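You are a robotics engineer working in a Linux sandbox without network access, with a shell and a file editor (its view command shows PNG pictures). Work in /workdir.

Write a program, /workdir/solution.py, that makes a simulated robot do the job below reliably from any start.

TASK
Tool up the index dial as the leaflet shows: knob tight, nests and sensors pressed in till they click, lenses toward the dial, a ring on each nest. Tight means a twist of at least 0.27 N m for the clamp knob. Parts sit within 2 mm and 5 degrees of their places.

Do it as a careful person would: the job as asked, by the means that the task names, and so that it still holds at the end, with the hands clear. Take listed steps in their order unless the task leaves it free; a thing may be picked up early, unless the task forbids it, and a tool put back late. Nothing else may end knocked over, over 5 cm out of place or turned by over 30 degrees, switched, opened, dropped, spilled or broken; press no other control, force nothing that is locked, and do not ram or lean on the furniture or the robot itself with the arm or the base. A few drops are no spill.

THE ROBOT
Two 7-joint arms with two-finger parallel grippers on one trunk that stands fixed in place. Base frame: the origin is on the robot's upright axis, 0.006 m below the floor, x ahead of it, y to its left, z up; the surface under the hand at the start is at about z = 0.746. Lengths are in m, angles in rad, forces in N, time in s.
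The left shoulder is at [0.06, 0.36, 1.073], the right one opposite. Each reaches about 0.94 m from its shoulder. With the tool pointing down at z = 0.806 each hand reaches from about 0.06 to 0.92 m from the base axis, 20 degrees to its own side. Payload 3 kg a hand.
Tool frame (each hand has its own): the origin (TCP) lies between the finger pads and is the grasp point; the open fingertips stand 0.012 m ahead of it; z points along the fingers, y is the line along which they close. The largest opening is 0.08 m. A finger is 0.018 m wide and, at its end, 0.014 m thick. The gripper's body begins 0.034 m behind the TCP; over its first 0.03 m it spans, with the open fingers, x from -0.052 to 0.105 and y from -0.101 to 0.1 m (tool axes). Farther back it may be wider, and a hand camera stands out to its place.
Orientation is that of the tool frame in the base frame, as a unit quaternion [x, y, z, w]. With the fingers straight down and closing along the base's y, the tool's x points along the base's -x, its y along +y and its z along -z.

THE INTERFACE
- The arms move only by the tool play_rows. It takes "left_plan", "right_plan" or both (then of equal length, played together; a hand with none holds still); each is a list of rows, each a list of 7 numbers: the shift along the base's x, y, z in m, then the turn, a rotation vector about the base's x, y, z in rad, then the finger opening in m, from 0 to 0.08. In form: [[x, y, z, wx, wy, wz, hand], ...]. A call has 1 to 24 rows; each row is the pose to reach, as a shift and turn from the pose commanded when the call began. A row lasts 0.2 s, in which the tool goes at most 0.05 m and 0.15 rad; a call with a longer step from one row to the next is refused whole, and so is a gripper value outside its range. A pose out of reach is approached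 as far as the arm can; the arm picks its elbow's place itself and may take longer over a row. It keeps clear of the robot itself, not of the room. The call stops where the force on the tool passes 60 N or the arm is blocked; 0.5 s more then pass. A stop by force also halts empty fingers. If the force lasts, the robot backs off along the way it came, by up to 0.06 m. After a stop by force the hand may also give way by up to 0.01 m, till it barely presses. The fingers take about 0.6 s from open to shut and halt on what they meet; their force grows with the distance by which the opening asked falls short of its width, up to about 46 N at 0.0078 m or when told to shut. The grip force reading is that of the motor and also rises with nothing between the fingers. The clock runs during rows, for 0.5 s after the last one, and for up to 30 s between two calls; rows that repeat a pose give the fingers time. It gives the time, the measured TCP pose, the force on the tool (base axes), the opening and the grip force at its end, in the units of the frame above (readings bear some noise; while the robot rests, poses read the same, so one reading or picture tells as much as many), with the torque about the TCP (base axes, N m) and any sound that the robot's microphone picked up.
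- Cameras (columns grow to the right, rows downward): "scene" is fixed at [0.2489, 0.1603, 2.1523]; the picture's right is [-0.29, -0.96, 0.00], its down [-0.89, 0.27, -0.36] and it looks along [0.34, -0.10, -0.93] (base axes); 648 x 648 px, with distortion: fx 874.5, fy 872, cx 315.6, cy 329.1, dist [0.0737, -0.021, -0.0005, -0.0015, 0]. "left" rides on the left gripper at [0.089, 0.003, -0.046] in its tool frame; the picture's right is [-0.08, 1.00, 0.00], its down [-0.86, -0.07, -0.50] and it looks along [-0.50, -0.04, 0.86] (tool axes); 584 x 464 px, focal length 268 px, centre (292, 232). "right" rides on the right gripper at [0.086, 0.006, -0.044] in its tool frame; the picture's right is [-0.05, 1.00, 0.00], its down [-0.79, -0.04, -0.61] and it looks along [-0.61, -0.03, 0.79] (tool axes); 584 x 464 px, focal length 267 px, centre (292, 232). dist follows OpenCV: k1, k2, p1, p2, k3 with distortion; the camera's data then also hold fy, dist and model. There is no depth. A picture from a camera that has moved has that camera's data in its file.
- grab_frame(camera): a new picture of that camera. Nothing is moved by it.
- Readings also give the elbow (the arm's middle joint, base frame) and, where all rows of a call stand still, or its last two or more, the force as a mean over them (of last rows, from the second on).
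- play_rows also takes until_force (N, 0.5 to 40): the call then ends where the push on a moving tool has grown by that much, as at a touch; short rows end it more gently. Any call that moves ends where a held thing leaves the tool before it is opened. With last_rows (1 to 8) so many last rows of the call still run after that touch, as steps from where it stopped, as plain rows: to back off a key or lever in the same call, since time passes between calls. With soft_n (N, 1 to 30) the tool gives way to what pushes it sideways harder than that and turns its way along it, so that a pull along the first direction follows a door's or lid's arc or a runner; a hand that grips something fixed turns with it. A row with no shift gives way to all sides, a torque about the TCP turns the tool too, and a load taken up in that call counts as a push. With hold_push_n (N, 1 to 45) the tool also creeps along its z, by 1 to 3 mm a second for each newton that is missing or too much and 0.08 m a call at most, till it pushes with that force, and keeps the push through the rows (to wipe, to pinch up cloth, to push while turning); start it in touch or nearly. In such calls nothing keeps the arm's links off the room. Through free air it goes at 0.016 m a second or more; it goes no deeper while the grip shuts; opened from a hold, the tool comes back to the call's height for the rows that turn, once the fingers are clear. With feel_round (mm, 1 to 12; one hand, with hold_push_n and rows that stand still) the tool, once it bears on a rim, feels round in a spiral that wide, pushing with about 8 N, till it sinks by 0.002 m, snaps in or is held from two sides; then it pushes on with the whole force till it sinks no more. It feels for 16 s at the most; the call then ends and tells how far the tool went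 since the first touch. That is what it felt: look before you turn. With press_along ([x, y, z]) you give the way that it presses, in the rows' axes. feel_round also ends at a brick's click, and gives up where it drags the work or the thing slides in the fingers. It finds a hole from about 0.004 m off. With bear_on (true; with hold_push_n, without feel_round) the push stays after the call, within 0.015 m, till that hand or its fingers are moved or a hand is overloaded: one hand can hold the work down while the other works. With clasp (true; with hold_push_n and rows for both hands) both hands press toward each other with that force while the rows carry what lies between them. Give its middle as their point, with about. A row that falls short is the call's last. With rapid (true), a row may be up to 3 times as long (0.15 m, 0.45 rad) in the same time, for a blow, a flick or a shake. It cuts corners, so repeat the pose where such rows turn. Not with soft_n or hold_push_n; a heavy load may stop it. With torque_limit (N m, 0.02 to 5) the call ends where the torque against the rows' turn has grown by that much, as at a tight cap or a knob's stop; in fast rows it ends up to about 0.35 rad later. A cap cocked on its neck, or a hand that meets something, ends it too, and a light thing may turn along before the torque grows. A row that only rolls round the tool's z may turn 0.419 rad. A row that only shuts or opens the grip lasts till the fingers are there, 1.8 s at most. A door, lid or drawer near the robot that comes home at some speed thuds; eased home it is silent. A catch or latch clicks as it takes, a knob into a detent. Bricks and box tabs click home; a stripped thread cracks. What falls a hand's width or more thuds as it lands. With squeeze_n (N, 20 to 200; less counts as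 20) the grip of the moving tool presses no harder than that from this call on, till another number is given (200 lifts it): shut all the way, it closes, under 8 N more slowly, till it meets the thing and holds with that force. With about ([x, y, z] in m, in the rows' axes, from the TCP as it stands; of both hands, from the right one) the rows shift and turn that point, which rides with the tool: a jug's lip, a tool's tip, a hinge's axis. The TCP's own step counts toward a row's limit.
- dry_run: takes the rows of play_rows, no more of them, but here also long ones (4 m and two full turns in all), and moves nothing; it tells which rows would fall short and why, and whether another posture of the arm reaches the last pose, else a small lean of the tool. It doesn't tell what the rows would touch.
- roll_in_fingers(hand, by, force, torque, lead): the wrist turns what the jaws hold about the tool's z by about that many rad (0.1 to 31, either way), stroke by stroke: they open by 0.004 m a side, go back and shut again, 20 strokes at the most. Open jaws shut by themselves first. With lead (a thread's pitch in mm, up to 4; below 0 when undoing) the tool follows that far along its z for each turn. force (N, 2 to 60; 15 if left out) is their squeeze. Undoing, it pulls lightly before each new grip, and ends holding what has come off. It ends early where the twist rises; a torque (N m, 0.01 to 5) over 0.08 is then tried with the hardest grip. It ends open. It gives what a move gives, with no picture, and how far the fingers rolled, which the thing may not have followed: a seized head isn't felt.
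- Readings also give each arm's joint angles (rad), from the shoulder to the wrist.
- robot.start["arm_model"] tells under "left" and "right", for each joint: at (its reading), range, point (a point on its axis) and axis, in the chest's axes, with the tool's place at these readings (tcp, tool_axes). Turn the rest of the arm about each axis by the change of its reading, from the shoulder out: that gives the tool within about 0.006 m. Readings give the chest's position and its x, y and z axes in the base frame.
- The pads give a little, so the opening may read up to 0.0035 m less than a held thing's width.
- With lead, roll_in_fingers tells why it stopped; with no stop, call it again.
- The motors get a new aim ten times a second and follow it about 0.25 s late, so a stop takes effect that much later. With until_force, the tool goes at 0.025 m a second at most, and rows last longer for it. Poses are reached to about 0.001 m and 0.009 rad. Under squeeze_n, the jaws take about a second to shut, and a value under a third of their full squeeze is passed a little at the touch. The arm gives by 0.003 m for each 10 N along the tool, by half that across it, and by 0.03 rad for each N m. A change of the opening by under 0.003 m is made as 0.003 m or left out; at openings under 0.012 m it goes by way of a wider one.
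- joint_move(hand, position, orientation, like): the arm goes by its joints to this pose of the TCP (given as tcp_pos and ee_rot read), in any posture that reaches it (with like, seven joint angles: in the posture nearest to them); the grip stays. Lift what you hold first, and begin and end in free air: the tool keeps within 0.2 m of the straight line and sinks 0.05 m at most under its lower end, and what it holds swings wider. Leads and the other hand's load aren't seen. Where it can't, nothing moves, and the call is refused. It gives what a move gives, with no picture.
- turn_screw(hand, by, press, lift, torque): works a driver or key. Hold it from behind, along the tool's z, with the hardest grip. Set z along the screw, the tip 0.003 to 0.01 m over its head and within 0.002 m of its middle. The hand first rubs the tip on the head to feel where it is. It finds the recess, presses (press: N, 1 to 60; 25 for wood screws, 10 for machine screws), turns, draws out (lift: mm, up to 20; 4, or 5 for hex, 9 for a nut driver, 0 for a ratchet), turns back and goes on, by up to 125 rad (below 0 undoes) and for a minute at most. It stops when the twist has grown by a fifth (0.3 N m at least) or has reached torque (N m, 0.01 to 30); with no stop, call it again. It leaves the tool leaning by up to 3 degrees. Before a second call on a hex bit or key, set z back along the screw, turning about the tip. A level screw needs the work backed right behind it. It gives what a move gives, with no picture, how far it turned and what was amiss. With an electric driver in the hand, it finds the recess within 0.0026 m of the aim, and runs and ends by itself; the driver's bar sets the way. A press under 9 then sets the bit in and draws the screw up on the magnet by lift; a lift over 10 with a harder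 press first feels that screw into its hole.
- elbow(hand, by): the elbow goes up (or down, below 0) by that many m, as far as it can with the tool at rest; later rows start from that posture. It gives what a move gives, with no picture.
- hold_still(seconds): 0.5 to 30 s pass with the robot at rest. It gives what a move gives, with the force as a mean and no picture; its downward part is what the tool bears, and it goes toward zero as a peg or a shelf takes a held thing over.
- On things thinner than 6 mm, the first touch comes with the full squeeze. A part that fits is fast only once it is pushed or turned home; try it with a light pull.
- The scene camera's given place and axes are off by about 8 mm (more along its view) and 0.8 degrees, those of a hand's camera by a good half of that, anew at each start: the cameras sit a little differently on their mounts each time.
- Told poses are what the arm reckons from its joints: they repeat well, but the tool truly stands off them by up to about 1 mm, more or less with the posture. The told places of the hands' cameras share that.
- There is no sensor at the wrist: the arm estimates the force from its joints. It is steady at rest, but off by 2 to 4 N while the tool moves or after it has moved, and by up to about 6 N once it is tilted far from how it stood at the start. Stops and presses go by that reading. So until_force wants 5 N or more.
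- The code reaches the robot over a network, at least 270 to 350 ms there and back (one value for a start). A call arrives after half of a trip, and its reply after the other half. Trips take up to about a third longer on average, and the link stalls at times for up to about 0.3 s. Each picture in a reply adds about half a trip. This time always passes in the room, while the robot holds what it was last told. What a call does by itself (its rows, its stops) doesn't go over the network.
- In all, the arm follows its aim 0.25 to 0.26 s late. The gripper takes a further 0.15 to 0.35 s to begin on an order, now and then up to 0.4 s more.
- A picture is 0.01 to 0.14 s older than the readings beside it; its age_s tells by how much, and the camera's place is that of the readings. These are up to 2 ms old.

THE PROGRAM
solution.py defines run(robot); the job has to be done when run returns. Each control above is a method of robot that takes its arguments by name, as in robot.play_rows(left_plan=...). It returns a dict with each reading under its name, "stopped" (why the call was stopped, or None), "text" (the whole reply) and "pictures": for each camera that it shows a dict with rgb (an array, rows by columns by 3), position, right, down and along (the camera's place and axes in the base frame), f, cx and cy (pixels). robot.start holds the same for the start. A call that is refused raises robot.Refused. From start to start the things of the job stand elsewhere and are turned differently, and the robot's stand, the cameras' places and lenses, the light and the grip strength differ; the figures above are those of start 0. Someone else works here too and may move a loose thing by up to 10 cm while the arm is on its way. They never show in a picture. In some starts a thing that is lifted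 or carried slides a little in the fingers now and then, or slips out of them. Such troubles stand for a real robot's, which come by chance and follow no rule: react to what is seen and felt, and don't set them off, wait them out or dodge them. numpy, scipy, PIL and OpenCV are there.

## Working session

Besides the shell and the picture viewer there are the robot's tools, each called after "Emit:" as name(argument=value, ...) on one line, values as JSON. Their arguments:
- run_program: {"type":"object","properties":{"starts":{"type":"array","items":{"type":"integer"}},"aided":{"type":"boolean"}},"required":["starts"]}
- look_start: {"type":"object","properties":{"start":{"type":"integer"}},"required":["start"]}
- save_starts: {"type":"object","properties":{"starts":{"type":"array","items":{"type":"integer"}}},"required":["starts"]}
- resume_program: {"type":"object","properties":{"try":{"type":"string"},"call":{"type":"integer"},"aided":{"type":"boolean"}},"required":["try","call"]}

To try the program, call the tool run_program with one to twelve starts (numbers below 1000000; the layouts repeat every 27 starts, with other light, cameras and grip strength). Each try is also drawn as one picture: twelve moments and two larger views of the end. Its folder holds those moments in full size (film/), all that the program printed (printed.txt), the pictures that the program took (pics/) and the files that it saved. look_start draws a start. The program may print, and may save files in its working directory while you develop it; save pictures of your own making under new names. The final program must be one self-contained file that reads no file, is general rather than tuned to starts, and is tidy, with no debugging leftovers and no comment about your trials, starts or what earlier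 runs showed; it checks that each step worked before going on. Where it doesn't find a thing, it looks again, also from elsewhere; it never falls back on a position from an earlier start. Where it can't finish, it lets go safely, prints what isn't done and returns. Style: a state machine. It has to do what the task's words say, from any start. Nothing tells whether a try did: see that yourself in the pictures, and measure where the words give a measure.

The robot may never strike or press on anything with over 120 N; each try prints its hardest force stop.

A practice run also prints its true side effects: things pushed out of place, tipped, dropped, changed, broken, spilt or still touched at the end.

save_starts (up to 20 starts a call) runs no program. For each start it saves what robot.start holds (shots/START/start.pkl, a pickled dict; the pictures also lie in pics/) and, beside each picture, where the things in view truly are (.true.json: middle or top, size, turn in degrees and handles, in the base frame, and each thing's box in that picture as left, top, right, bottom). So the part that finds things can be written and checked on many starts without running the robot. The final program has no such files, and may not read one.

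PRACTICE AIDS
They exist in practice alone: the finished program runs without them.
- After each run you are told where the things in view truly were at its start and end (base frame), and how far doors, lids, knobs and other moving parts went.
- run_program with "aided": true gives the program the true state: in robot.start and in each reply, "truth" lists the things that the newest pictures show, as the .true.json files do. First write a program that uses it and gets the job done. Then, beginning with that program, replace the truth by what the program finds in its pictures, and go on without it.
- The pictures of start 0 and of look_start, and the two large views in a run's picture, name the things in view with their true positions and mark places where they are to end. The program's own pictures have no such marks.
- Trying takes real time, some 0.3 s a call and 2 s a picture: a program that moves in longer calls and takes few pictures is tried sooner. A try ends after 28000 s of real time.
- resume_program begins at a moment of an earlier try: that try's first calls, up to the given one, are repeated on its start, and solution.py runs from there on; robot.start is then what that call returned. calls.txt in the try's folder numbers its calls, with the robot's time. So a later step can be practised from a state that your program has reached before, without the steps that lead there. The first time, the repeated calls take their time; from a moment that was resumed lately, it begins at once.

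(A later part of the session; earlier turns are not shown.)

```bash
cd /workdir; cat src/p1* src/p2* src/p3*
```

```text
import collections
import contextlib
import copy
import functools
import itertools
from dataclasses import dataclass

import cv2
import numpy as np
from scipy.optimize import least_squares
from scipy.spatial.transform import Rotation

# ---------------------------------------------------------------------------
# Poses: 4 x 4 matrices, in metres
# ---------------------------------------------------------------------------

X, Y, Z = np.eye(3)
MM = 0.001
DEG = np.pi / 180
FINGERS_DOWN = np.diag([-1.0, 1.0, -1.0, 1.0])
norm = np.linalg.norm
inv = np.linalg.inv


def pose_of(position=(0, 0, 0), turn=(0, 0, 0)):
    """The pose at a position, turned by a rotation vector."""
    pose = np.eye(4)
    pose[:3, :3] = cv2.Rodrigues(np.array(turn, float))[0]
    pose[:3, 3] = position
    return pose


def turn_by(axis, angle):
    return pose_of(turn=np.asarray(axis) * angle)


def shifted(pose, by):
    return pose_of(by) @ pose


def put_at(pose, position):
    return shifted(pose, position - pose[:3, 3])


def moved(pose, shift, turn):
    """A pose that is shifted, and turned about its own origin."""
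    return put_at(pose_of(turn=turn) @ pose, pose[:3, 3] + shift)


def turn_between(first, second):
    """The rotation vector that takes the first pose's axes to the second's."""
    return Rotation.from_matrix(second[:3, :3] @ first[:3, :3].T).as_rotvec()


def swing(first, second):
    """The shortest rotation vector that takes one unit vector to another."""
    axis = np.cross(first, second)
    angle = np.arctan2(norm(axis), first @ second)
    return unit(axis) * angle if norm(axis) > 1e-9 else X * angle


def carry(pose, points):
    return points @ pose[:3, :3].T + pose[:3, 3]


def unit(vectors):
    return vectors / (norm(vectors, axis=-1, keepdims=True) + 1e-12)


def dot(first, second):
    return (first * second).sum(-1)


def wrap(angle):
    return (angle + np.pi) % (2 * np.pi) - np.pi


def bearing(vector):
    return np.arctan2(vector[1], vector[0])


def heading(angle):
    return np.array([np.cos(angle), np.sin(angle), 0.0])


def tilt_of(pose):
    return np.arccos(np.clip(pose[2, 2], -1, 1))


def eye_pose(position, yaw, pitch):
    """A hand camera that faces along yaw, raised from straight down by pitch."""
    along = heading(yaw) * np.sin(pitch) - Z * np.cos(pitch)
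    right = heading(yaw + np.pi / 2)
    pose = pose_of(position)
    pose[:3, :3] = np.c_[right, np.cross(along, right), along]
    return pose



# ---------------------------------------------------------------------------
# Shapes, built from prisms whose sizes are given in millimetres
# ---------------------------------------------------------------------------

METAL, GREY, BLACK, YELLOW, WHITE, LENS, TABLE = range(7)


def circle(radius, x=0, y=0, lobes=0):
    """A round outline, with five lobes if these are given a height."""
    count = int(np.clip(radius * 2.6, 16, 60))
    angles = np.arange(count) * 2 * np.pi / count
    radii = radius + lobes * np.cos(5 * angles)
    return np.c_[x + radii * np.cos(angles), y + radii * np.sin(angles)]


def rectangle(length, width, x=0, y=0):
    return np.array([[-1, -1], [1, -1], [1, 1], [-1, 1]]) * [length / 2, width / 2] + [x, y]


def spread(first, last, spacing):
    """The middles of equal steps from the first value to the last."""
    count = max(1, round(norm(last - first) / spacing))
    return np.linspace(first, last, 2 * count + 1)[1::2]


class Prism:
    """Points on a prism's edges and faces, and the planes that bound it.

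    An edge point bears the normals of the two faces that meet there.
    Holes are (radius, x, y) and go right through.
    """

    def __init__(self, outline, low, high, shade=METAL, bevel=1.0, holes=(), turn=(0, 0, 0)):
        spacing = np.clip(np.ptp(outline, axis=0).max() / 12, 2.5, 6)
        corners = np.c_[outline, np.zeros(len(outline))]
        following = np.roll(corners, -1, axis=0)
        normals = unit(np.cross(following - corners, Z))
        heights = spread(low, high, spacing)
        ends = ((low, -Z), (high, Z))
        edges, skin = [], []
        for first, last, normal, before in zip(corners, following, normals, np.roll(normals, 1, 0)):
            edges += [(first + Z * z, before, normal) for z in heights]
            for point in spread(first, last, spacing):
                edges += [(point + Z * z, face, normal) for z, face in ends]
                skin += [(point + Z * z, normal) for z in heights]
        for radius, x, y in holes:
            for outward in map(heading, np.arange(0, 360, 15 if radius > 6 else 30) * DEG):
                edges += [(outward * radius + [x, y, z], face, -outward) for z, face in ends]
        grid = [spread(column.min(), column.max(), spacing) for column in outline.T]
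        for x, y in itertools.product(*grid):
            inside = cv2.pointPolygonTest(outline.astype(np.float32), (x, y), True) > 1
            if inside and all(np.hypot(x - a, y - b) > radius + 1 for radius, a, b in holes):
                skin += [([x, y, z], face) for z, face in ends]

        hull = cv2.convexHull(outline[::max(1, len(outline) // 12)].astype(np.float32))[:, 0]
        hull = np.c_[hull, np.zeros(len(hull))]
        planes = list(zip(hull, unit(np.cross(np.roll(hull, -1, axis=0) - hull, Z))))
        planes += [(Z * z, face) for z, face in ends]

        axes = pose_of(turn=turn)[:3, :3]
        self.edges, self.skin, self.planes = (np.array(a) @ axes.T for a in (edges, skin, planes))
        for table in (self.edges, self.skin, self.planes):
            table[:, 0] *= MM
        self.corners = np.r_[corners + Z * low, corners + Z * high] @ axes.T * MM
        self.shade, self.bevel = shade, bevel * MM


class Shape:
    """Prisms that together make up a thing."""

    def __init__(self, *prisms):
        planes = np.concatenate([prism.planes for prism in prisms])
        self.normals = planes[:, 1]
        self.offsets = (planes[:, 0] * planes[:, 1]).sum(1)
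        self.firsts = np.cumsum([0] + [len(prism.planes) for prism in prisms[:-1]])
        self.edges = np.concatenate([prism.edges for prism in prisms])
        self.edge_shades = np.concatenate([[prism.shade] * len(prism.edges) for prism in prisms])
        self.bevels = np.concatenate([[prism.bevel] * len(prism.edges) for prism in prisms])
        skin = np.concatenate([prism.skin for prism in prisms])
        shades = np.concatenate([[prism.shade] * len(prism.skin) for prism in prisms])
        bare = self.distance(skin[:, 0] + skin[:, 1] * 0.1 * MM) > 0
        self.skin, self.skin_shades = skin[bare], shades[bare]
        self.points = np.r_[self.edges[:, 0], self.skin[:, 0]]
        self.corners = np.concatenate([prism.corners for prism in prisms])
        self.middle = (self.points.min(0) + self.points.max(0)) / 2
        self.radius = norm(self.points - self.middle, axis=1).max()

    def distance(self, points):
        """How far points lie outside the shape, at the least."""
        heights = points @ self.normals.T - self.offsets
        return np.maximum.reduceat(heights, self.firsts, axis=1).min(1)

    def hides(self, eye, points, margin):
        """Which points the shape, grown by a margin, hides from the eye."""
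        slopes = (points - eye) @ self.normals.T + 1e-12
        crossings = (self.offsets + margin - self.normals @ eye) / slopes
        enter = np.maximum.reduceat(np.where(slopes < 0, crossings, 0), self.firsts, axis=1)
        leave = np.minimum.reduceat(np.where(slopes > 0, crossings, 1), self.firsts, axis=1)
        return (enter < leave).any(1)

    def edges_seen(self, eye):
        """The edge points that show: place, direction, outward direction and shade."""
        points, first, second = self.edges.transpose(1, 0, 2)
        facing = np.einsum('nij,nj->ni', self.edges[:, 1:], unit(eye - points))
        outline = facing.prod(1) < 0
        bend = 1 - (first * second).sum(1)
        shown = outline | ((facing.min(1) > 0.15) & (bend > 0.5))
        shown[shown] = ~self.hides(eye, points[shown], -0.2 * MM)
        between = unit(first * abs(facing[:, 1:]) + second * abs(facing[:, :1]))
        between[~outline] = unit(first + second)[~outline]
        points = points + (between - first - second) * (self.bevels * (bend > 0.5))[:, None]
        shades = np.where(outline, self.edge_shades, METAL)
        return points[shown], unit(np.cross(first, second))[shown], between[shown], shades[shown]

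    def skin_seen(self, eye):
        """The points on faces that show, with their shades and how squarely they face the eye."""
        facing = (self.skin[:, 1] * unit(eye - self.skin[:, 0])).sum(1)
        shown = (facing > 0.1) & (self.skin_shades != METAL)
        shown[shown] = ~self.hides(eye, self.skin[shown, 0], -0.2 * MM)
        return self.skin[shown, 0], self.skin_shades[shown], facing[shown]


# ---------------------------------------------------------------------------
# The hand, in the tool's frame
# ---------------------------------------------------------------------------

OPEN = 0.08
FINGERTIPS, PAD_END = 0.012, 0.0096
PALM = Prism(rectangle(41, 202), -105, -35)
BODY = Shape(
    PALM, Prism(np.array([(-31, -105), (31, -105), (19, -36), (-19, -36)]), -55, 55, turn=X * np.pi / 2),
    Prism(rectangle(24, 32, -41), -82, -46),  # plug
    Prism(circle(17.5, 91, -65), -13, 13, turn=X * np.pi / 2),  # camera, then its bracket
    Prism(np.array([(20, -110), (80, -76), (80, -63), (20, -85)]), -6, 6, turn=X * np.pi / 2),
    Prism(circle(46), -152, -105), Prism(rectangle(64, 180), -152, -105),  # wrist
    Prism(circle(70), -300, -152))


@functools.lru_cache(None)
def hand_shape(gap, tips, *palm):
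    prisms = list(palm)
    for outline, half_width in (([(-tips, 0), (6, 0), (6, 14.5), (-tips, 14.5)], 9),
                                ([(6, 7.5), (23, 17), (23, 26.5), (6, 16)], 10),
                                ([(22, 11), (40, 3), (40, 26.5), (22, 26.5)], 11)):
        outline = np.array(outline) + [0, gap / 2]
        for side in (outline, outline[::-1] * [1, -1]):
            prisms.append(Prism(side, -half_width, half_width, turn=Y * np.pi / 2))
    return Shape(*prisms)


def fingers_shape(gap):
    return hand_shape(round(gap / MM), FINGERTIPS / MM)


def hand_in_picture(gap):
    """What a hand's own camera sees of it."""
    return hand_shape(round(gap / MM), 10, PALM)


# ---------------------------------------------------------------------------
# The things of the job; each one's frame has its origin in the middle of its foot
# ---------------------------------------------------------------------------

def around(count, radius, first=0):
    """Places evenly spaced on a circle; the first one's angle is in degrees."""
    return [radius * heading((first + i * 360 / count) * DEG)[:2] for i in range(count)]


def attitudes(tilts=(0,), yaws=(0,), rolls=(0,)):
    return [turn_by(Z, yaw * DEG) @ turn_by(Y, tilt * DEG) @ turn_by(Z, roll * DEG)
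            for tilt in tilts for yaw in yaws for roll in rolls]


def spins(step, end=360):
    return attitudes(yaws=range(0, end, step))


@dataclass(eq=False)
class Hold:
    """Where a part may be pinched: how high up and how wide it is there (mm), from which sides."""
    height: float
    width: float
    sides: list
    cost: float = 0


@dataclass(eq=False)
class Kind:
    name: str
    shape: Shape
    lies: list = ()       # the attitudes it may be found in, the usual one first
    shade: int = METAL    # the shade that gives a small part away
    twins: list = ()      # turns that only its details tell apart
    holds: list = ()
    fits: list = ()       # the ways round in which it fits its seat
    rests: list = tuple(spins(30))  # the attitudes in which it may be put on the table
    is_round: bool = False
    either_way_up: bool = False
    most_lean: float = 46  # of the tool at the seat, in degrees
    entry: float = 0      # how far above its seat it begins to go in, in mm
    lead_in: float = 2.5  # how much farther it has to go to be surely in, in mm
    push: float = 18      # the push that takes it home, in N
    pressed: bool = False

    def telling(self):
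        """The points that have the shade which gives the part away."""
        return self.shape.skin[self.shape.skin_shades == self.shade, 0]


class Thing:
    def __init__(self, kind, pose):
        self.kind, self.shape, self.pose = kind, kind.shape, pose

    @property
    def middle(self):
        return carry(self.pose, self.shape.middle)

    @property
    def points(self):
        return carry(self.pose, self.shape.points)

    def distance(self, points):
        return self.shape.distance(carry(inv(self.pose), points))

    def at(self, pose):
        return Thing(self.kind, pose)


POSTS = [(118, 38), (118, -38)]
DOWEL_HOLES = around(2, 40)
NEST_HOLES = around(6, 71.9, 30)
ALL_ROUND = range(0, 360, 30)

PADS = Kind('pads', Shape(*(Prism(rectangle(0.2, 9.1, 8.9, y), -5.7, 9.6, BLACK, 0)
                            for y in (-44.55, 44.55))))
INDEXER = Kind(
    'indexer',
    Shape(Prism(rectangle(195, 160, 36.5), 0, 10, bevel=0.5),
          Prism(rectangle(113, 110), 10, 48, bevel=3),
          Prism(circle(52), 52, 64, bevel=0.5, holes=[(4, *place) for place in DOWEL_HOLES]),
          Prism(circle(10), 64, 88), Prism(circle(3.8), 88, 110),
          Prism(circle(18, -31.5), 56, 101, turn=Y * np.pi / 2),
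          *(Prism(rectangle(18, 28, x, y), 10, 67.5, METAL, 0.6, [(2.6, x, y - 7), (2.6, x, y + 7)])
            for x, y in POSTS),
          *(Prism(circle(4.8, x, y), 10, 14.5) for x in (-50, 122) for y in (-69, 69))),
    attitudes(yaws=range(-90, 91, 3)))
LEAFLET = Kind(
    'leaflet',
    Shape(Prism(np.array([(0, 0), (165, 0), (160, 261), (0, 5)]), -210, 210, turn=X * np.pi / 2)),
    attitudes(yaws=range(-90, 91, 2)))
RING_TRAY = Kind(
    'ring tray',
    Shape(Prism(rectangle(110, 166), 0, 6, BLACK),
          *(Prism(circle(13, x, y), 6, 16) for x in (-29, 29) for y in (-58, 0, 58))),
    spins(4, 180))
NEST_TRAY = Kind('nest tray', Shape(Prism(rectangle(110, 166), 0, 14.2, WHITE)), spins(4, 180))
RACK = Kind('rack', Shape(Prism(rectangle(40, 190), 0, 24.3, WHITE)),
            attitudes((0, 90), range(0, 180, 4)))
PLATE = Kind(
    'dial plate',
    Shape(Prism(circle(95), 0, 8, GREY, 0.5, [(4, *place) for place in DOWEL_HOLES]
                + [(8.1, *place) for place in NEST_HOLES]),
          Prism(circle(22), 8, 26, holes=[(10, 0, 0)])),
    spins(5, 180), holds=[Hold(17, 44, spins(15))], fits=spins(180), most_lean=31,
    entry=46, lead_in=26)
DOWEL = Kind(
    'dowel', Shape(Prism(circle(3.9), 0, 18), Prism(circle(7), 18, 38, BLACK)),
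    attitudes((0, 180)) + attitudes((45, 90, 135), ALL_ROUND), BLACK,
    holds=[Hold(27, 14, spins(15)), Hold(35, 14, spins(15), 0.5), Hold(17, 14, spins(15), 0.8)],
    fits=spins(15), is_round=True, entry=18, push=45, pressed=True)
WASHER = Kind(
    'washer', Shape(Prism(circle(17), 0, 8.8, YELLOW, 0.6, [(4.3, 0, 0)])),
    attitudes() + attitudes((35, 80), ALL_ROUND), YELLOW,
    holds=[Hold(4.6, 34, spins(15)), Hold(7, 34, spins(15), 0.5)],
    fits=spins(15), is_round=True, either_way_up=True, entry=20, lead_in=4)
KNOB = Kind(
    'knob',
    Shape(Prism(circle(8), 0, 16.6, BLACK), Prism(circle(17, lobes=2.5), 16.6, 28.5, BLACK, 0.7)),
    attitudes((0, 180), (0, 18, 36, 54)) + attitudes((55, 90, 140), ALL_ROUND, (36,)), BLACK,
    holds=[Hold(22, 38, spins(36)), Hold(7, 16, spins(18), 1)],
    fits=spins(15), most_lean=10, entry=10.5, lead_in=0.8, push=10)
SENSOR = Kind(
    'sensor',
    Shape(Prism(rectangle(15.6, 24), 10, 44, YELLOW),
          Prism(rectangle(20, 18, -31), -8, -7.7, LENS, 0, turn=Y * np.pi / 2),
          Prism(circle(2.1, 0, -7), 0, 10, GREY), Prism(circle(2.1, 0, 7), 0, 10, GREY)),
    attitudes((90,), range(0, 180, 15), (0, 90, 180, 270)) + attitudes((180,), ALL_ROUND), YELLOW,
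    twins=[pose_of(Z * 0.027, axis * np.pi) @ pose_of(-Z * 0.027) for axis in (X, Y, Z)],
    holds=[Hold(height, width, attitudes(yaws=yaws), cost + more)
           for height, cost in ((27, 0), (17, 0.1), (37, 0.1), (12, 0.6), (42, 0.6))
           for width, yaws, more in ((24, (0, 180), 0), (16, (90, 270), 0.2))]
    + [Hold(22, 44, attitudes((90,), (0,), (90, 270)), 1.5)],
    fits=attitudes(), rests=attitudes((90,), ALL_ROUND, (0, 90, 180, 270)),
    entry=10, lead_in=4, push=45, pressed=True)
NEST = Kind(
    'nest',
    Shape(Prism(circle(8), 0, 8), Prism(circle(18.9), 8, 19, BLACK), Prism(circle(13.5), 19, 24),
          Prism(circle(10.7), 24, 32.5, bevel=0), Prism(circle(9), 32.5, 34.4, bevel=0)),
    attitudes((0, 180)) + attitudes((35, 90, 120), ALL_ROUND), BLACK,
    holds=[Hold(13.5, 38, spins(15)), Hold(17, 38, spins(15), 0.3), Hold(29, 22, spins(15), 0.4)],
    fits=spins(15), is_round=True, entry=8, push=45, pressed=True)
RING = Kind(
    'ring', Shape(Prism(circle(16.1), 0, 7.2, WHITE, 1.2, [(10.7, 0, 0)])),
    attitudes() + attitudes((35, 80), ALL_ROUND), WHITE,
    holds=[Hold(4.2, 32, spins(15)), Hold(6, 32, spins(15), 0.5)],
    fits=spins(15), is_round=True, either_way_up=True, entry=10.4, lead_in=4)

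STOCK = {INDEXER: 1, PLATE: 1, LEAFLET: 1, RING_TRAY: 1, NEST_TRAY: 1, RACK: 1,
         RING: 6, SENSOR: 2, WASHER: 1, KNOB: 1, NEST: 6, DOWEL: 2}
```

```bash
cd /workdir; cat src/p4* src/p5*
```

```text
# ---------------------------------------------------------------------------
# Pictures of the hand cameras
# ---------------------------------------------------------------------------

SHADE_TINTS = np.zeros((7, 3))
SHADE_TINTS[[BLACK, YELLOW, WHITE]] = (-1, -1, -1), (1, 0.3, -1), (1, 1, 1)


def told_pose(picture):
    axes = np.c_[picture['right'], picture['down'], picture['along']]
    return pose_of(picture['position'], Rotation.from_matrix(axes).as_rotvec())


def sample(image, pixels):
    """The image's values at pixel positions of any layout."""
    flat = pixels.reshape(-1, 2).astype(np.float32)
    rows = np.resize(flat, (len(flat) // 256 + 1, 256, 2))
    values = cv2.remap(image, rows, None, cv2.INTER_LINEAR).reshape(-1, *image.shape[2:])
    return values[:len(flat)].reshape(pixels.shape[:-1] + image.shape[2:])


def ramp(values, zero, one):
    return np.clip((values - zero) / (one - zero), 0, 1)


def in_sight(eye, points, things):
    """Which points none of the things hides from an eye."""
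    shown = np.ones(len(points), bool)
    for thing in things:
        towards = thing.middle - eye
        along = unit(points - eye) @ towards
        near = shown & (towards @ towards - along ** 2 < thing.shape.radius ** 2)
        if near.any():
            back = inv(thing.pose)
            source, local = carry(back, eye), carry(back, points[near])
            shown[near] = ~thing.shape.hides(source, local + unit(source - local) * 2 * MM, 0.7 * MM)
    return shown


class Camera:
    """A hand camera: its told place on the tool, how far it sits off that, and its colour cast."""

    def __init__(self, tool, picture):
        self.mount = inv(tool) @ told_pose(picture)
        self.error = np.eye(4)
        self.gain, self.table_blue = np.ones(3), 0.4


class View:
    """One picture, with the place it was taken from."""

    def __init__(self, camera, picture, gap):
        self.camera, self.told = camera, told_pose(picture)
        self.pose = self.told @ camera.error
        self.focal = picture['f']
        self.centre = np.array([picture['cx'], picture['cy']]) - 0.5
        self.rgb = np.ascontiguousarray(picture['rgb'], np.uint8)
        self.smooth = cv2.GaussianBlur(self.rgb.astype(np.float32), (0, 0), 0.7)
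        self.hand = hand_in_picture(gap)

    @property
    def eye(self):
        return self.pose[:3, 3]

    @property
    def tool(self):
        return self.pose @ inv(self.camera.mount @ self.camera.error)

    def clear(self):
        """1 where the picture shows the room, 0 where it shows the hand."""
        height, width = self.rgb.shape[:2]
        pixels = np.stack(np.meshgrid(np.arange(2, width, 4), np.arange(2, height, 4)), -1)
        rays = np.dstack([(pixels - self.centre) / self.focal, np.ones(pixels.shape[:2])])
        lens = self.camera.mount @ self.camera.error
        hidden = self.hand.hides(lens[:3, 3], carry(lens, rays.reshape(-1, 3)), 2.5 * MM)
        return cv2.resize(np.float32(~hidden).reshape(pixels.shape[:2]), (width, height))

    def shades(self):
        """For each shade, how much each pixel looks like it (0 to 1)."""
        red, green, blue = np.log((self.smooth + 3) * self.camera.gain).transpose(2, 0, 1)
        light = (red + green + blue) / 3
        bluish = ramp((blue - red) / self.camera.table_blue, 0.35, 0.65)
        yellow = ramp(np.minimum(red, green) - blue, 0.2, 0.4)
        black = ramp(light + 0.35 * bluish, 0, -0.3) * (1 - yellow)
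        white = ramp(light, 0.15, 0.4) * (1 - yellow) * (1 - bluish)
        table = bluish * (1 - black)
        grey = (1 - bluish) * (1 - black) * (1 - yellow)
        return np.float32([1 - yellow, grey, black, yellow, white, 1 - yellow, table])

    def shade_at(self, points, shades):
        """How much the picture has the given shades where it shows these points."""
        height, width = self.rgb.shape[:2]
        pixels = np.clip(self.project(points), 0, [width - 1, height - 1])
        pixels[..., 1] += shades * height
        return sample(self.shades.reshape(-1, width), pixels)

    def depth(self, points):
        return (points - self.eye) @ self.pose[:3, 2]

    def project(self, points):
        local = (points - self.eye) @ self.pose[:3, :3]
        return local[..., :2] / np.maximum(local[..., 2:], 1e-3) * self.focal + self.centre

    def shows(self, points, others=()):
        """Which points are in the picture and not behind the fingers or other things."""
        framed = (abs(self.project(points) - self.centre) < self.centre - 4).all(1)
        hand = Thing(Kind('hand', self.hand), self.tool)
        return framed & in_sight(self.eye, points, [hand, *others])

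    def edges_of(self, thing, others):
        """A thing's edge points in this view: place, direction, way across and shade."""
        points, along, outward, shades = thing.shape.edges_seen(carry(inv(thing.pose), self.eye))
        axes = thing.pose[:3, :3]
        points, along = carry(thing.pose, points), along @ axes.T
        across = unit(np.cross(along, points - self.eye))
        across *= np.sign((across * (outward @ axes.T)).sum(1))[:, None]
        shown = self.shows(points, others)
        return points[shown], along[shown], across[shown], shades[shown]

    def match_edges(self, thing, others, reach, shift):
        """Looks across each edge point, moved by a shift, for the picture's edge.

        Gives the points, their ways across, how far off the picture's edges lie,
        how clear these are (0 to 1) and the scatter to be expected.
        """
        points, along, across, shades = self.edges_of(thing, others)
        if len(points) == 0:
            return points, across, *np.zeros((3, 0))
        pixels = self.project(points + shift)
        tangent = unit(self.project(points + shift + along * MM) - pixels)
        normal = tangent[:, ::-1] * [1, -1]
        scale = ((self.project(points + shift + across * MM) - pixels) * normal).sum(1) / MM
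        normal, scale = normal * np.sign(scale)[:, None], abs(scale)
        count = int(np.clip(reach * np.median(scale), 2, 25)) + 2
        steps = np.arange(-count, count + 1.0)
        strips = sample(self.smooth, pixels[:, None, None] + normal[:, None, None] * steps[:, None]
                        + tangent[:, None, None] * np.array([-1.0, 0, 1])[:, None, None])
        profile = strips.mean(1)
        slope = profile[:, 2:] - profile[:, :-2]
        strength = norm(slope, axis=2)
        peak, before, after = strength[:, 1:-1], strength[:, :-2], strength[:, 2:]
        offsets = steps[2:-2] + (after - before) / np.maximum(4 * peak - 2 * (before + after), 1e-6)
        askew = norm(strips[:, 2] - strips[:, 0], axis=2)[:, 2:-2]
        contrast = np.maximum(peak - askew, 0) / (8 + 0.1 * profile[:, 2:-2].mean(2))
        wrong_way = np.einsum('nsc,nc->ns', slope[:, 1:-1], SHADE_TINTS[shades]) > 0
        contrast *= np.where(wrong_way, 0.15, 1) * ((peak >= before) & (peak > after))
        merit = np.sqrt(contrast) * np.exp(-(steps[2:-2] / (count - 1)) ** 2)
        best = np.arange(len(points)), merit.argmax(1)
        clarity = contrast[best] ** 2 / (1 + contrast[best] ** 2)
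        offsets = np.where(clarity > 0, offsets[best], 0) / scale
        return points, across, offsets, clarity, np.hypot(0.5 / scale, 0.3 * MM)


def fit_poses(freedoms, views, others, reaches=(4, 3, 2, 1.2), frame=np.eye(4)):
    """Moves things so that their edges lie on those in the views.

    Freedoms tell for each thing how far it may well be off along (mm) and about (degrees)
    a frame's axes, reaches how far (mm) each round looks. The first view's place is taken as
    told, the others may be a little off. Gives each thing's share of edge points found.
    """
    things = list(freedoms)
    firsts = [(thing.pose, thing.middle) for thing in things]
    spreads = np.r_[(np.array(list(freedoms.values())) * np.repeat([MM, DEG], 3)).ravel(),
                    np.zeros(3), np.full(3 * len(views) - 3, 0.6 * MM)]
    axes = np.kron(np.eye(len(spreads) // 3), frame[:3, :3])
    prior = axes / (spreads + 1e-6) ** 2 @ axes.T
    shifts = np.zeros((len(views), 3))
    for reach in np.array(reaches) * MM:
        found = []
        for (i, thing), (j, view) in itertools.product(enumerate(things), enumerate(views)):
            points, across, *match = view.match_edges(
                thing, others + things[:i] + things[i + 1:], reach, shifts[j])
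            slopes = np.zeros((len(points), len(spreads) // 3, 3))
            slopes[:, 2 * i] = slopes[:, 2 * len(things) + j] = across
            slopes[:, 2 * i + 1] = np.cross(points - thing.middle, across)
            found.append((np.full(len(points), i), slopes.reshape(-1, len(spreads)), *match))
        owners, slopes, offsets, clarity, scatter = map(np.concatenate, zip(*found))
        gone = np.r_[np.ravel([(thing.middle - middle, turn_between(pose, thing.pose))
                               for thing, (pose, middle) in zip(things, firsts)]), shifts.ravel()]
        step = np.zeros(len(spreads))
        for width in (0.8, 0.5, 0.3, 0.2):
            misses = (offsets - slopes @ step) / np.hypot(width * reach, scatter)
            weighted = slopes.T * (0.1 * clarity / scatter ** 2 / (1 + misses ** 2) ** 2)
            step = np.linalg.solve(weighted @ slopes + prior, weighted @ offsets - prior @ gone)
        for thing, (shift, turn) in zip(things, step[:6 * len(things)].reshape(-1, 2, 3)):
            thing.pose = pose_of(thing.middle + shift, turn) @ shifted(thing.pose, -thing.middle)
        shifts += step[6 * len(things):].reshape(-1, 3)
    support = clarity * np.exp(-((offsets - slopes @ step) / scatter) ** 2 / 4)
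    return [support[owners == i].sum() / ((owners == i).sum() + 5) for i in range(len(things))]


def fit_pose(thing, views, others, freedom, *more, **options):
    return fit_poses({thing: freedom}, views, others, *more, **options)[0] if views else 0.0


def tcp_seen_by(camera, views):
    """Where the TCP lies in a camera's frame, from the open pads in its views."""
    own = [view for view in views if view.camera is camera]
    blend = copy.copy(own[0])
    blend.smooth = np.mean([view.smooth for view in own], axis=0)
    blend.pose, blend.hand = camera.mount @ camera.error, Shape(PALM)
    pads = Thing(PADS, np.eye(4))
    fit_pose(pads, [blend], [], (3, 3, 3, 0, 0, 0), (2.5, 1.5, 1))
    return carry(inv(blend.pose), pads.pose[:3, 3])


def calibrate(cameras, views):
    """Finds how the cameras truly sit, from the pads and from features that views share.

    Gives the places of these features.
    """
    finder, matcher = cv2.SIFT_create(1200, contrastThreshold=0.015), cv2.BFMatcher()
    rays, looks = [], []
    for view in views:
        marks, look = finder.detectAndCompute(cv2.cvtColor(view.rgb, cv2.COLOR_RGB2GRAY), None)
        pixels = np.array([mark.pt for mark in marks]) - 0.25
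        rays.append(np.c_[(pixels - view.centre) / view.focal, np.ones(len(marks))])
        looks.append(np.sqrt(look / look.sum(1, keepdims=True)))
    matches = [((i, j), (rays[i][best.queryIdx], rays[j][best.trainIdx]))
               for i, j in itertools.combinations(range(len(views)), 2)
               if norm(views[i].eye - views[j].eye) > 0.03
               for best, second in matcher.knnMatch(looks[i], looks[j], k=2)
               if best.distance < 0.7 * second.distance]
    pairs, sights = map(np.array, zip(*matches))
    focal = np.mean([view.focal for view in views])

    def sight_lines(errors):
        for camera, error in zip(cameras, errors.reshape(-1, 2, 3)):
            camera.error = pose_of(*error)
        for view in views:
            view.pose = view.told @ view.camera.error
        poses = np.array([view.pose for view in views])[pairs]
        axes = poses[..., :3, :3]
        return poses[..., :3, 3], np.einsum('npij,npj->npi', axes, sights), axes

    def misses(errors):
        eyes, lines, axes = sight_lines(errors)
        planes = np.cross((eyes[:, 1] - eyes[:, 0])[:, None], lines[:, ::-1])
        slopes = np.einsum('npi,npij->npj', planes, axes[..., :2])
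        return focal * (planes[:, 0] * lines[:, 0]).sum(1) / norm(slopes, axis=(1, 2))

    def all_misses(errors):
        feature_misses = misses(errors)
        pad_misses = [carry(c.mount @ c.error, tcp) / MM for c, tcp in zip(cameras, tcps)]
        return np.r_[feature_misses, np.repeat(pad_misses, 60), errors * 30]

    errors, tcps = np.zeros(6 * len(cameras)), []
    for limit, scatter in ((15, 4), (8, 1.5), (4, 0.5)):
        keep = (abs(misses(errors)) < limit) & (norm(sights[:, 0] - sights[:, 1], axis=1) > 0.015)
        pairs, sights = pairs[keep], sights[keep]
        errors = least_squares(all_misses, errors, loss='cauchy', f_scale=scatter, x_scale=0.01).x
        eyes, lines, _ = sight_lines(errors)
        tcps = [tcp_seen_by(camera, views) for camera in cameras if scatter < 2]
    crossing = np.cross(lines[:, 0], lines[:, 1])
    depths = (np.cross(eyes[:, 1] - eyes[:, 0], lines[:, 1]) * crossing).sum(1)
    depths /= (crossing ** 2).sum(1)
    good = (abs(misses(errors)) < 1) & (norm(crossing, axis=1) > 0.15) & (depths > 0)
    return (eyes[:, 0] + lines[:, 0] * depths[:, None])[good]


# ---------------------------------------------------------------------------
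# What stands where on the table
# ---------------------------------------------------------------------------

CELL = 3 * MM
CELLS = np.stack(np.broadcast_arrays(*np.ogrid[0.05:1.15:CELL, -0.9:0.9:CELL], 0), axis=-1)
TABLE_HEIGHTS = np.arange(0.72, 0.77, 0.004)
SHELF_HEIGHTS = np.array([0, 11, 24, 48, 70, 92]) * MM
BELIEVED = 0.25


class Trouble(Exception):
    """A step didn't work."""


def from_above(view, image, height):
    """An image laid on the level plane at a height, and where that plane is seen."""
    plane = np.c_[Y * CELL, X * CELL, CELLS[0, 0] + Z * height - view.eye]
    lens = np.array([[view.focal, 0, view.centre[0]], [0, view.focal, view.centre[1]], Z])
    laid, seen = (cv2.warpPerspective(source, lens @ view.pose[:3, :3].T @ plane,
                                      CELLS.shape[1::-1], flags=cv2.WARP_INVERSE_MAP | 1)
                  for source in (image, view.clear))
    ahead = CELLS @ view.pose[:3, 2] + view.depth(Z * height) > 0.03
    return laid, cv2.erode(np.uint8(ahead & (seen > 0.99)), None) > 0


def edge_map(views, height):
    """The edges that the views agree on at a height, as complex numbers of twice their angle."""
    return edges_at_level(tuple(views), 2 * round(height / 2, 3))


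@functools.lru_cache(30)
def edges_at_level(views, height):
    total, count = 0, 2
    for view in views:
        image, seen = from_above(view, view.smooth, height)
        slope = cv2.Sobel(image, cv2.CV_32F, 0, 1) + 1j * cv2.Sobel(image, cv2.CV_32F, 1, 0)
        edges = (slope ** 2).sum(2)
        total, count = total + seen * edges / (abs(edges) + 80 ** 2), count + seen
    return np.complex64(total / count)


def votes(grid, points, weights):
    """For each cell, the weighted sum of the grid's values at these offsets from it."""
    offsets = np.round(points[:, :2] / CELL).astype(int)
    border = abs(offsets).max()
    padded, (rows, columns) = np.pad(grid, border), grid.shape
    return sum(padded[i:i + rows, j:j + columns] * weight
               for (i, j), weight in zip(offsets + border, weights.astype(grid.dtype))).real


def footprints(things):
    """1 in the cells that lie under these things, 0 elsewhere."""
    grid = np.zeros(CELLS.shape[:2], np.float32)
    for thing in things:
        cells = np.int32(np.round((thing.points - CELLS[0, 0])[:, 1::-1] / CELL))
        cv2.fillConvexPoly(grid, cv2.convexHull(cells.copy()), 1)
    return grid


def best_views(views, point, others, count):
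    """The nearest views that show a place."""
    cloud = point + np.r_[np.eye(3), -np.eye(3)[:2]] * 0.01
    shares = [view.shows(cloud, others).mean() / norm(view.eye - point) for view in views]
    return [views[i] for i in np.argsort(shares)[::-1][:count] if shares[i] > 0]


def colour_match(thing, views, others, shifts=np.zeros((1, 3))):
    """For each shift of a thing: how right its faces' shades are, and how they end at its outline."""
    faces, weights, outlines = [], [], []
    for view in views:
        points, shades, facing = thing.shape.skin_seen(carry(inv(thing.pose), view.eye))
        points = carry(thing.pose, points)
        faces.append(view.shade_at(points + shifts[:, None], shades))
        weights.append(facing * view.shows(points, others))
        points, _, across, shades = view.edges_of(thing, others)
        points, across, shades = (values[shades != METAL] for values in (points, across, shades))
        inside, outside = (view.shade_at(points + across * step + shifts[:, None], shades)
                           for step in (-2.5 * MM, 2.5 * MM))
        outlines.append(inside - outside)
    faces, weights, outlines = np.hstack(faces), np.hstack(weights), np.hstack(outlines)
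    return faces @ weights / (weights.sum() + 1), outlines.sum(1) / (outlines.shape[1] + 5)


def tell_twins_apart(thing, views, others):
    """Turns a part the way round in which its details, such as pins and lens, agree best."""
    def agreement(pose):
        total, weights = np.full(7, 2.0), np.full(7, 4.0)
        for view in views:
            points, shades, facing = thing.shape.skin_seen(carry(inv(pose), view.eye))
            points = carry(pose, points)
            weight = facing * view.shows(points, others) * (0.2 / view.depth(thing.middle)) ** 2
            total += np.bincount(shades, weight * view.shade_at(points, shades), 7)
            weights += np.bincount(shades, weight, 7)
        return (total / weights).sum()

    if thing.kind.twins:
        thing.pose = max([thing.pose, *(thing.pose @ thing.kind.twins)], key=agreement)


def settle(part):
    """Takes a part that is nearly level for level, and turns a round one's y axis level."""
    pose = part.pose
    if part.kind.either_way_up and pose[2, 2] < 0:
        pose = pose @ pose_of(2 * part.shape.middle[2] * Z, X * np.pi)
    if part.kind.is_round:
        pose = pose @ turn_by(Z, bearing(pose[2]))
    upward = max([*pose[:3, :3].T, *-pose[:3, :3].T], key=lambda axis: axis[2])
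    if upward[2] > np.cos(5 * DEG):
        pose = pose_of(part.middle, swing(upward, Z)) @ shifted(pose, -part.middle)
    part.pose = pose


class Bench:
    """The table and the things that are known to be on it."""

    def __init__(self, cameras, views):
        self.things = []
        rim = np.array([heading(angle * DEG) for angle in range(0, 360, 6)])
        turns = (rim[:, 0] - 1j * rim[:, 1]) ** 2
        self.height = max(TABLE_HEIGHTS,
                          key=lambda z: votes(edge_map(views, z + 8 * MM), rim * 0.095, turns).max())
        for camera in cameras:
            self.balance_colours(camera, [view for view in views if view.camera is camera])
        self.bare = self.share_of(TABLE, views, self.height + 4 * MM, enough=1)
        patches, _ = cv2.findContours(cv2.erode(np.uint8(self.bare > 0.55), None, iterations=2),
                                      cv2.RETR_EXTERNAL, cv2.CHAIN_APPROX_SIMPLE)
        outline = cv2.convexHull(max(patches, key=cv2.contourArea))
        top = cv2.fillConvexPoly(np.zeros(self.bare.shape, np.uint8), outline, 1)
        self.inland = cv2.distanceTransform(top, cv2.DIST_L2, 3) * CELL

    def balance_colours(self, camera, views):
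        """Takes the pads for grey and the table's brightness for the unit."""
        pads = np.array([(9, y, z) for y in (-46, -44, 44, 46) for z in range(-3, 8)]) * MM
        grey = np.mean([sample(view.smooth, view.project(carry(view.tool, pads)))
                        for view in views], axis=(0, 1)) + 3
        laid = [from_above(view, view.smooth, self.height) for view in views]
        colours = np.log((np.concatenate([image[seen][::7] for image, seen in laid]) + 3) / grey)
        table = np.median(colours[colours[:, 2] - colours[:, 0] > 0.18], axis=0)
        camera.gain, camera.table_blue = 1 / grey / np.exp(table.mean()), table[2] - table[0]

    @staticmethod
    def share_of(shade, views, height, enough=3):
        """For each cell that enough views show, the share in which it has a shade at a height."""
        laid = [from_above(view, view.shades[shade], height) for view in views]
        count = sum(seen for _, seen in laid)
        return np.float32(sum(image * seen for image, seen in laid) / (count + 0.3) * (count >= enough))

    def others(self, *but):
        return [thing for thing in self.things if thing not in but]

    def find_large(self, kind, views):
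        """The likeliest place of a large thing that stands on the table, and the belief in it."""
        covered = (1 - self.bare) * (self.inland > 0) * (1 - footprints(self.things))
        guesses = []
        for attitude in kind.lies:
            pose = shifted(attitude, Z * (self.height - carry(attitude, kind.shape.points)[:, 2].min()))
            points = carry(pose, kind.shape.edges[:, 0])
            faces = kind.shape.edges[:, 1:] @ attitude[:3, :3].T
            along = unit(np.cross(faces[:, 0], faces[:, 1]))
            rims = np.flatnonzero((abs(along[:, 2]) < 0.1) & (faces[..., 2].max(1) > 0.4)
                                  & (points[:, 2] < self.height + 0.066))
            rims = rims[::len(rims) // 60]
            score = votes(covered, points[::len(points) // 25] * 0.8, np.full(25, 0.02))
            for height in np.unique(points[rims, 2].round(4)):
                rim = rims[points[rims, 2].round(4) == height]
                turns = (along[rim, 1] + 1j * along[rim, 0]) ** 2 / len(rims)
                score += votes(edge_map(views, height), points[rim], turns)
            guesses.append((score.max(), shifted(pose, CELLS.reshape(-1, 3)[score.argmax()])))
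        found = []
        for _, pose in sorted(guesses, key=lambda guess: -guess[0])[:6]:
            thing = Thing(kind, pose)
            near = best_views(views, thing.middle, self.things, 8)
            found.append((fit_pose(thing, near, self.things, (9, 9, 3, 0, 0, 5), (7, 4, 2, 1.5)),
                          thing))
        return max(found, key=lambda pair: pair[0])

    def gaps(self, points, others):
        """How near each point lies to the table or the other things; below 0 inside them."""
        return np.min([points[:, 2] - self.height] + [
            thing.distance(points) for thing in others
            if norm(thing.middle - points[0]) < thing.shape.radius + 0.06], axis=0)

    def spots(self, kind, views):
        """Places where the views agree on a patch of a part's shade and size, the best first."""
        telling = kind.telling
        radius = norm(telling[:, :2], axis=1).max()
        wider = cv2.getStructuringElement(cv2.MORPH_ELLIPSE, (int(3 * radius / CELL) | 1,) * 2)
        alike = [thing for thing in self.things if kind.shade in thing.shape.skin_shades]
        unknown = 1 - 0.6 * cv2.dilate(footprints(alike), None, iterations=2)
        peaks = []
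        for shelf in self.height + SHELF_HEIGHTS:
            for height in (7 * MM, telling[:, 2].mean()):
                share = self.share_of(kind.shade, views, shelf + height)
                patch = cv2.GaussianBlur(share, (0, 0), 0.5 * radius / CELL)
                if kind is RING:
                    patch = votes(share, telling[::5], np.full(len(telling), 5 / len(telling)))
                patch = cv2.morphologyEx(patch, cv2.MORPH_TOPHAT, wider) * unknown
                tops = (patch == cv2.dilate(patch, None)) & (patch > 0.08) & (self.inland > 0)
                peaks += [(value, cell + Z * shelf, height)
                          for value, cell in zip(patch[tops], CELLS[tops])]
        spots = []
        for _, foot, height in sorted(peaks, key=lambda peak: -peak[0]):
            spot = foot + Z * height
            if (all(norm(spot - other) > 0.02 for other in spots)
                    and self.gaps(foot[None], self.things) < 0.015
                    and self.gaps(spot[None], self.things) > 0
                    and all(norm(spot - thing.middle) > 0.02 for thing in self.things
                            if thing.kind.shade != METAL)):
                spots.append(spot)
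                yield spot

    def belief(self, thing, views, others, freedom=(5, 5, 5, 12, 12, 12)):
        """Fits a part to the views and tells how well it then agrees with them (0 to 1)."""
        edges = fit_pose(thing, views, others, freedom)
        faces, outline = colour_match(thing, views, others)
        sunk = np.mean(self.gaps(carry(thing.pose, thing.kind.telling), others) < -2 * MM)
        resting = ramp(self.gaps(thing.points, others).min(), 12 * MM, 3 * MM) * ramp(sunk, 0.4, 0.15)
        alone = all(norm(thing.middle - other.middle) > 0.012 for other in others
                    if other.kind.shade == thing.kind.shade != METAL)
        return edges * np.sqrt(faces[0] * max(outline[0], 0)) * resting * alone

    def locate(self, kind, spot, views, others):
        """The likeliest pose of a small part near a spot, and the belief in it."""
        others = [t for t in others if norm(t.middle - spot) < t.shape.radius + 0.12]
        views = best_views(views, spot, others, 7)
        if len(views) < 3:
            return 0, None
        shifts = np.array(list(itertools.product(np.arange(-8, 9, 4) * MM, repeat=3)))
        guesses = []
        for attitude in kind.lies:
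            thing = Thing(kind, shifted(attitude, spot - carry(attitude, kind.telling.mean(0))))
            thing.pose[2, 3] += max(0, self.height + 8 * MM - thing.points[:, 2].min())
            scores = sum(colour_match(thing, views[:4], others, shifts))
            thing.pose = shifted(thing.pose, shifts[scores.argmax()])
            guesses.append((scores.max(), thing))
        guesses[1:] = sorted(guesses[1:], key=lambda guess: -guess[0])[:len(guesses) // 8]
        belief, thing = max([(self.belief(thing, views, others), thing) for _, thing in guesses],
                            key=lambda pair: pair[0])
        if belief > BELIEVED / 2:
            tell_twins_apart(thing, views, others)
            belief = self.belief(thing, views, others)
            settle(thing)
        return belief, thing

    def find_small(self, kind, views, wanted):
        """Adds up to so many parts of a kind that the views show and that aren't known yet."""
        for spot in itertools.islice(self.spots(kind, views), 18 + 4 * wanted if wanted else 0):
            belief, thing = self.locate(kind, spot, views, self.things)
            if belief > BELIEVED:
                self.things.append(thing)
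                wanted -= 1
                if wanted == 0:
                    break

    def still_there(self, thing, views):
        """Fits a thing anew to the views that show its place, and tells whether it is there."""
        others, seen = self.others(thing), thing.at(thing.pose)
        views = best_views(views, thing.middle, others, 7)
        if len(views) < 3:
            return True
        if thing.kind.shade == METAL:
            belief = fit_pose(seen, views, others, (3, 3, 1, 0, 0, 2))
        else:
            belief = self.belief(seen, views, others, (2, 2, 2, 4, 4, 4))
            settle(seen)
        thing.pose = seen.pose
        return belief > 0.7 * BELIEVED

    def take_stock(self, views, kinds, fixed=()):
        """Forgets the things that the views no longer show, and looks for those that are missing."""
        self.things = [thing for thing in self.things
                       if thing in fixed or self.still_there(thing, views)]
        for kind in kinds:
            missing = STOCK[kind] - sum(thing.kind is kind for thing in self.things)
            if kind.shade != METAL:
                self.find_small(kind, views, missing)
            elif missing:
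                belief, thing = self.find_large(kind, views)
                self.things += [thing] if belief > BELIEVED else []
            self.height = next((thing.pose[2, 3] for thing in self.things if thing.kind is INDEXER),
                               self.height)
```

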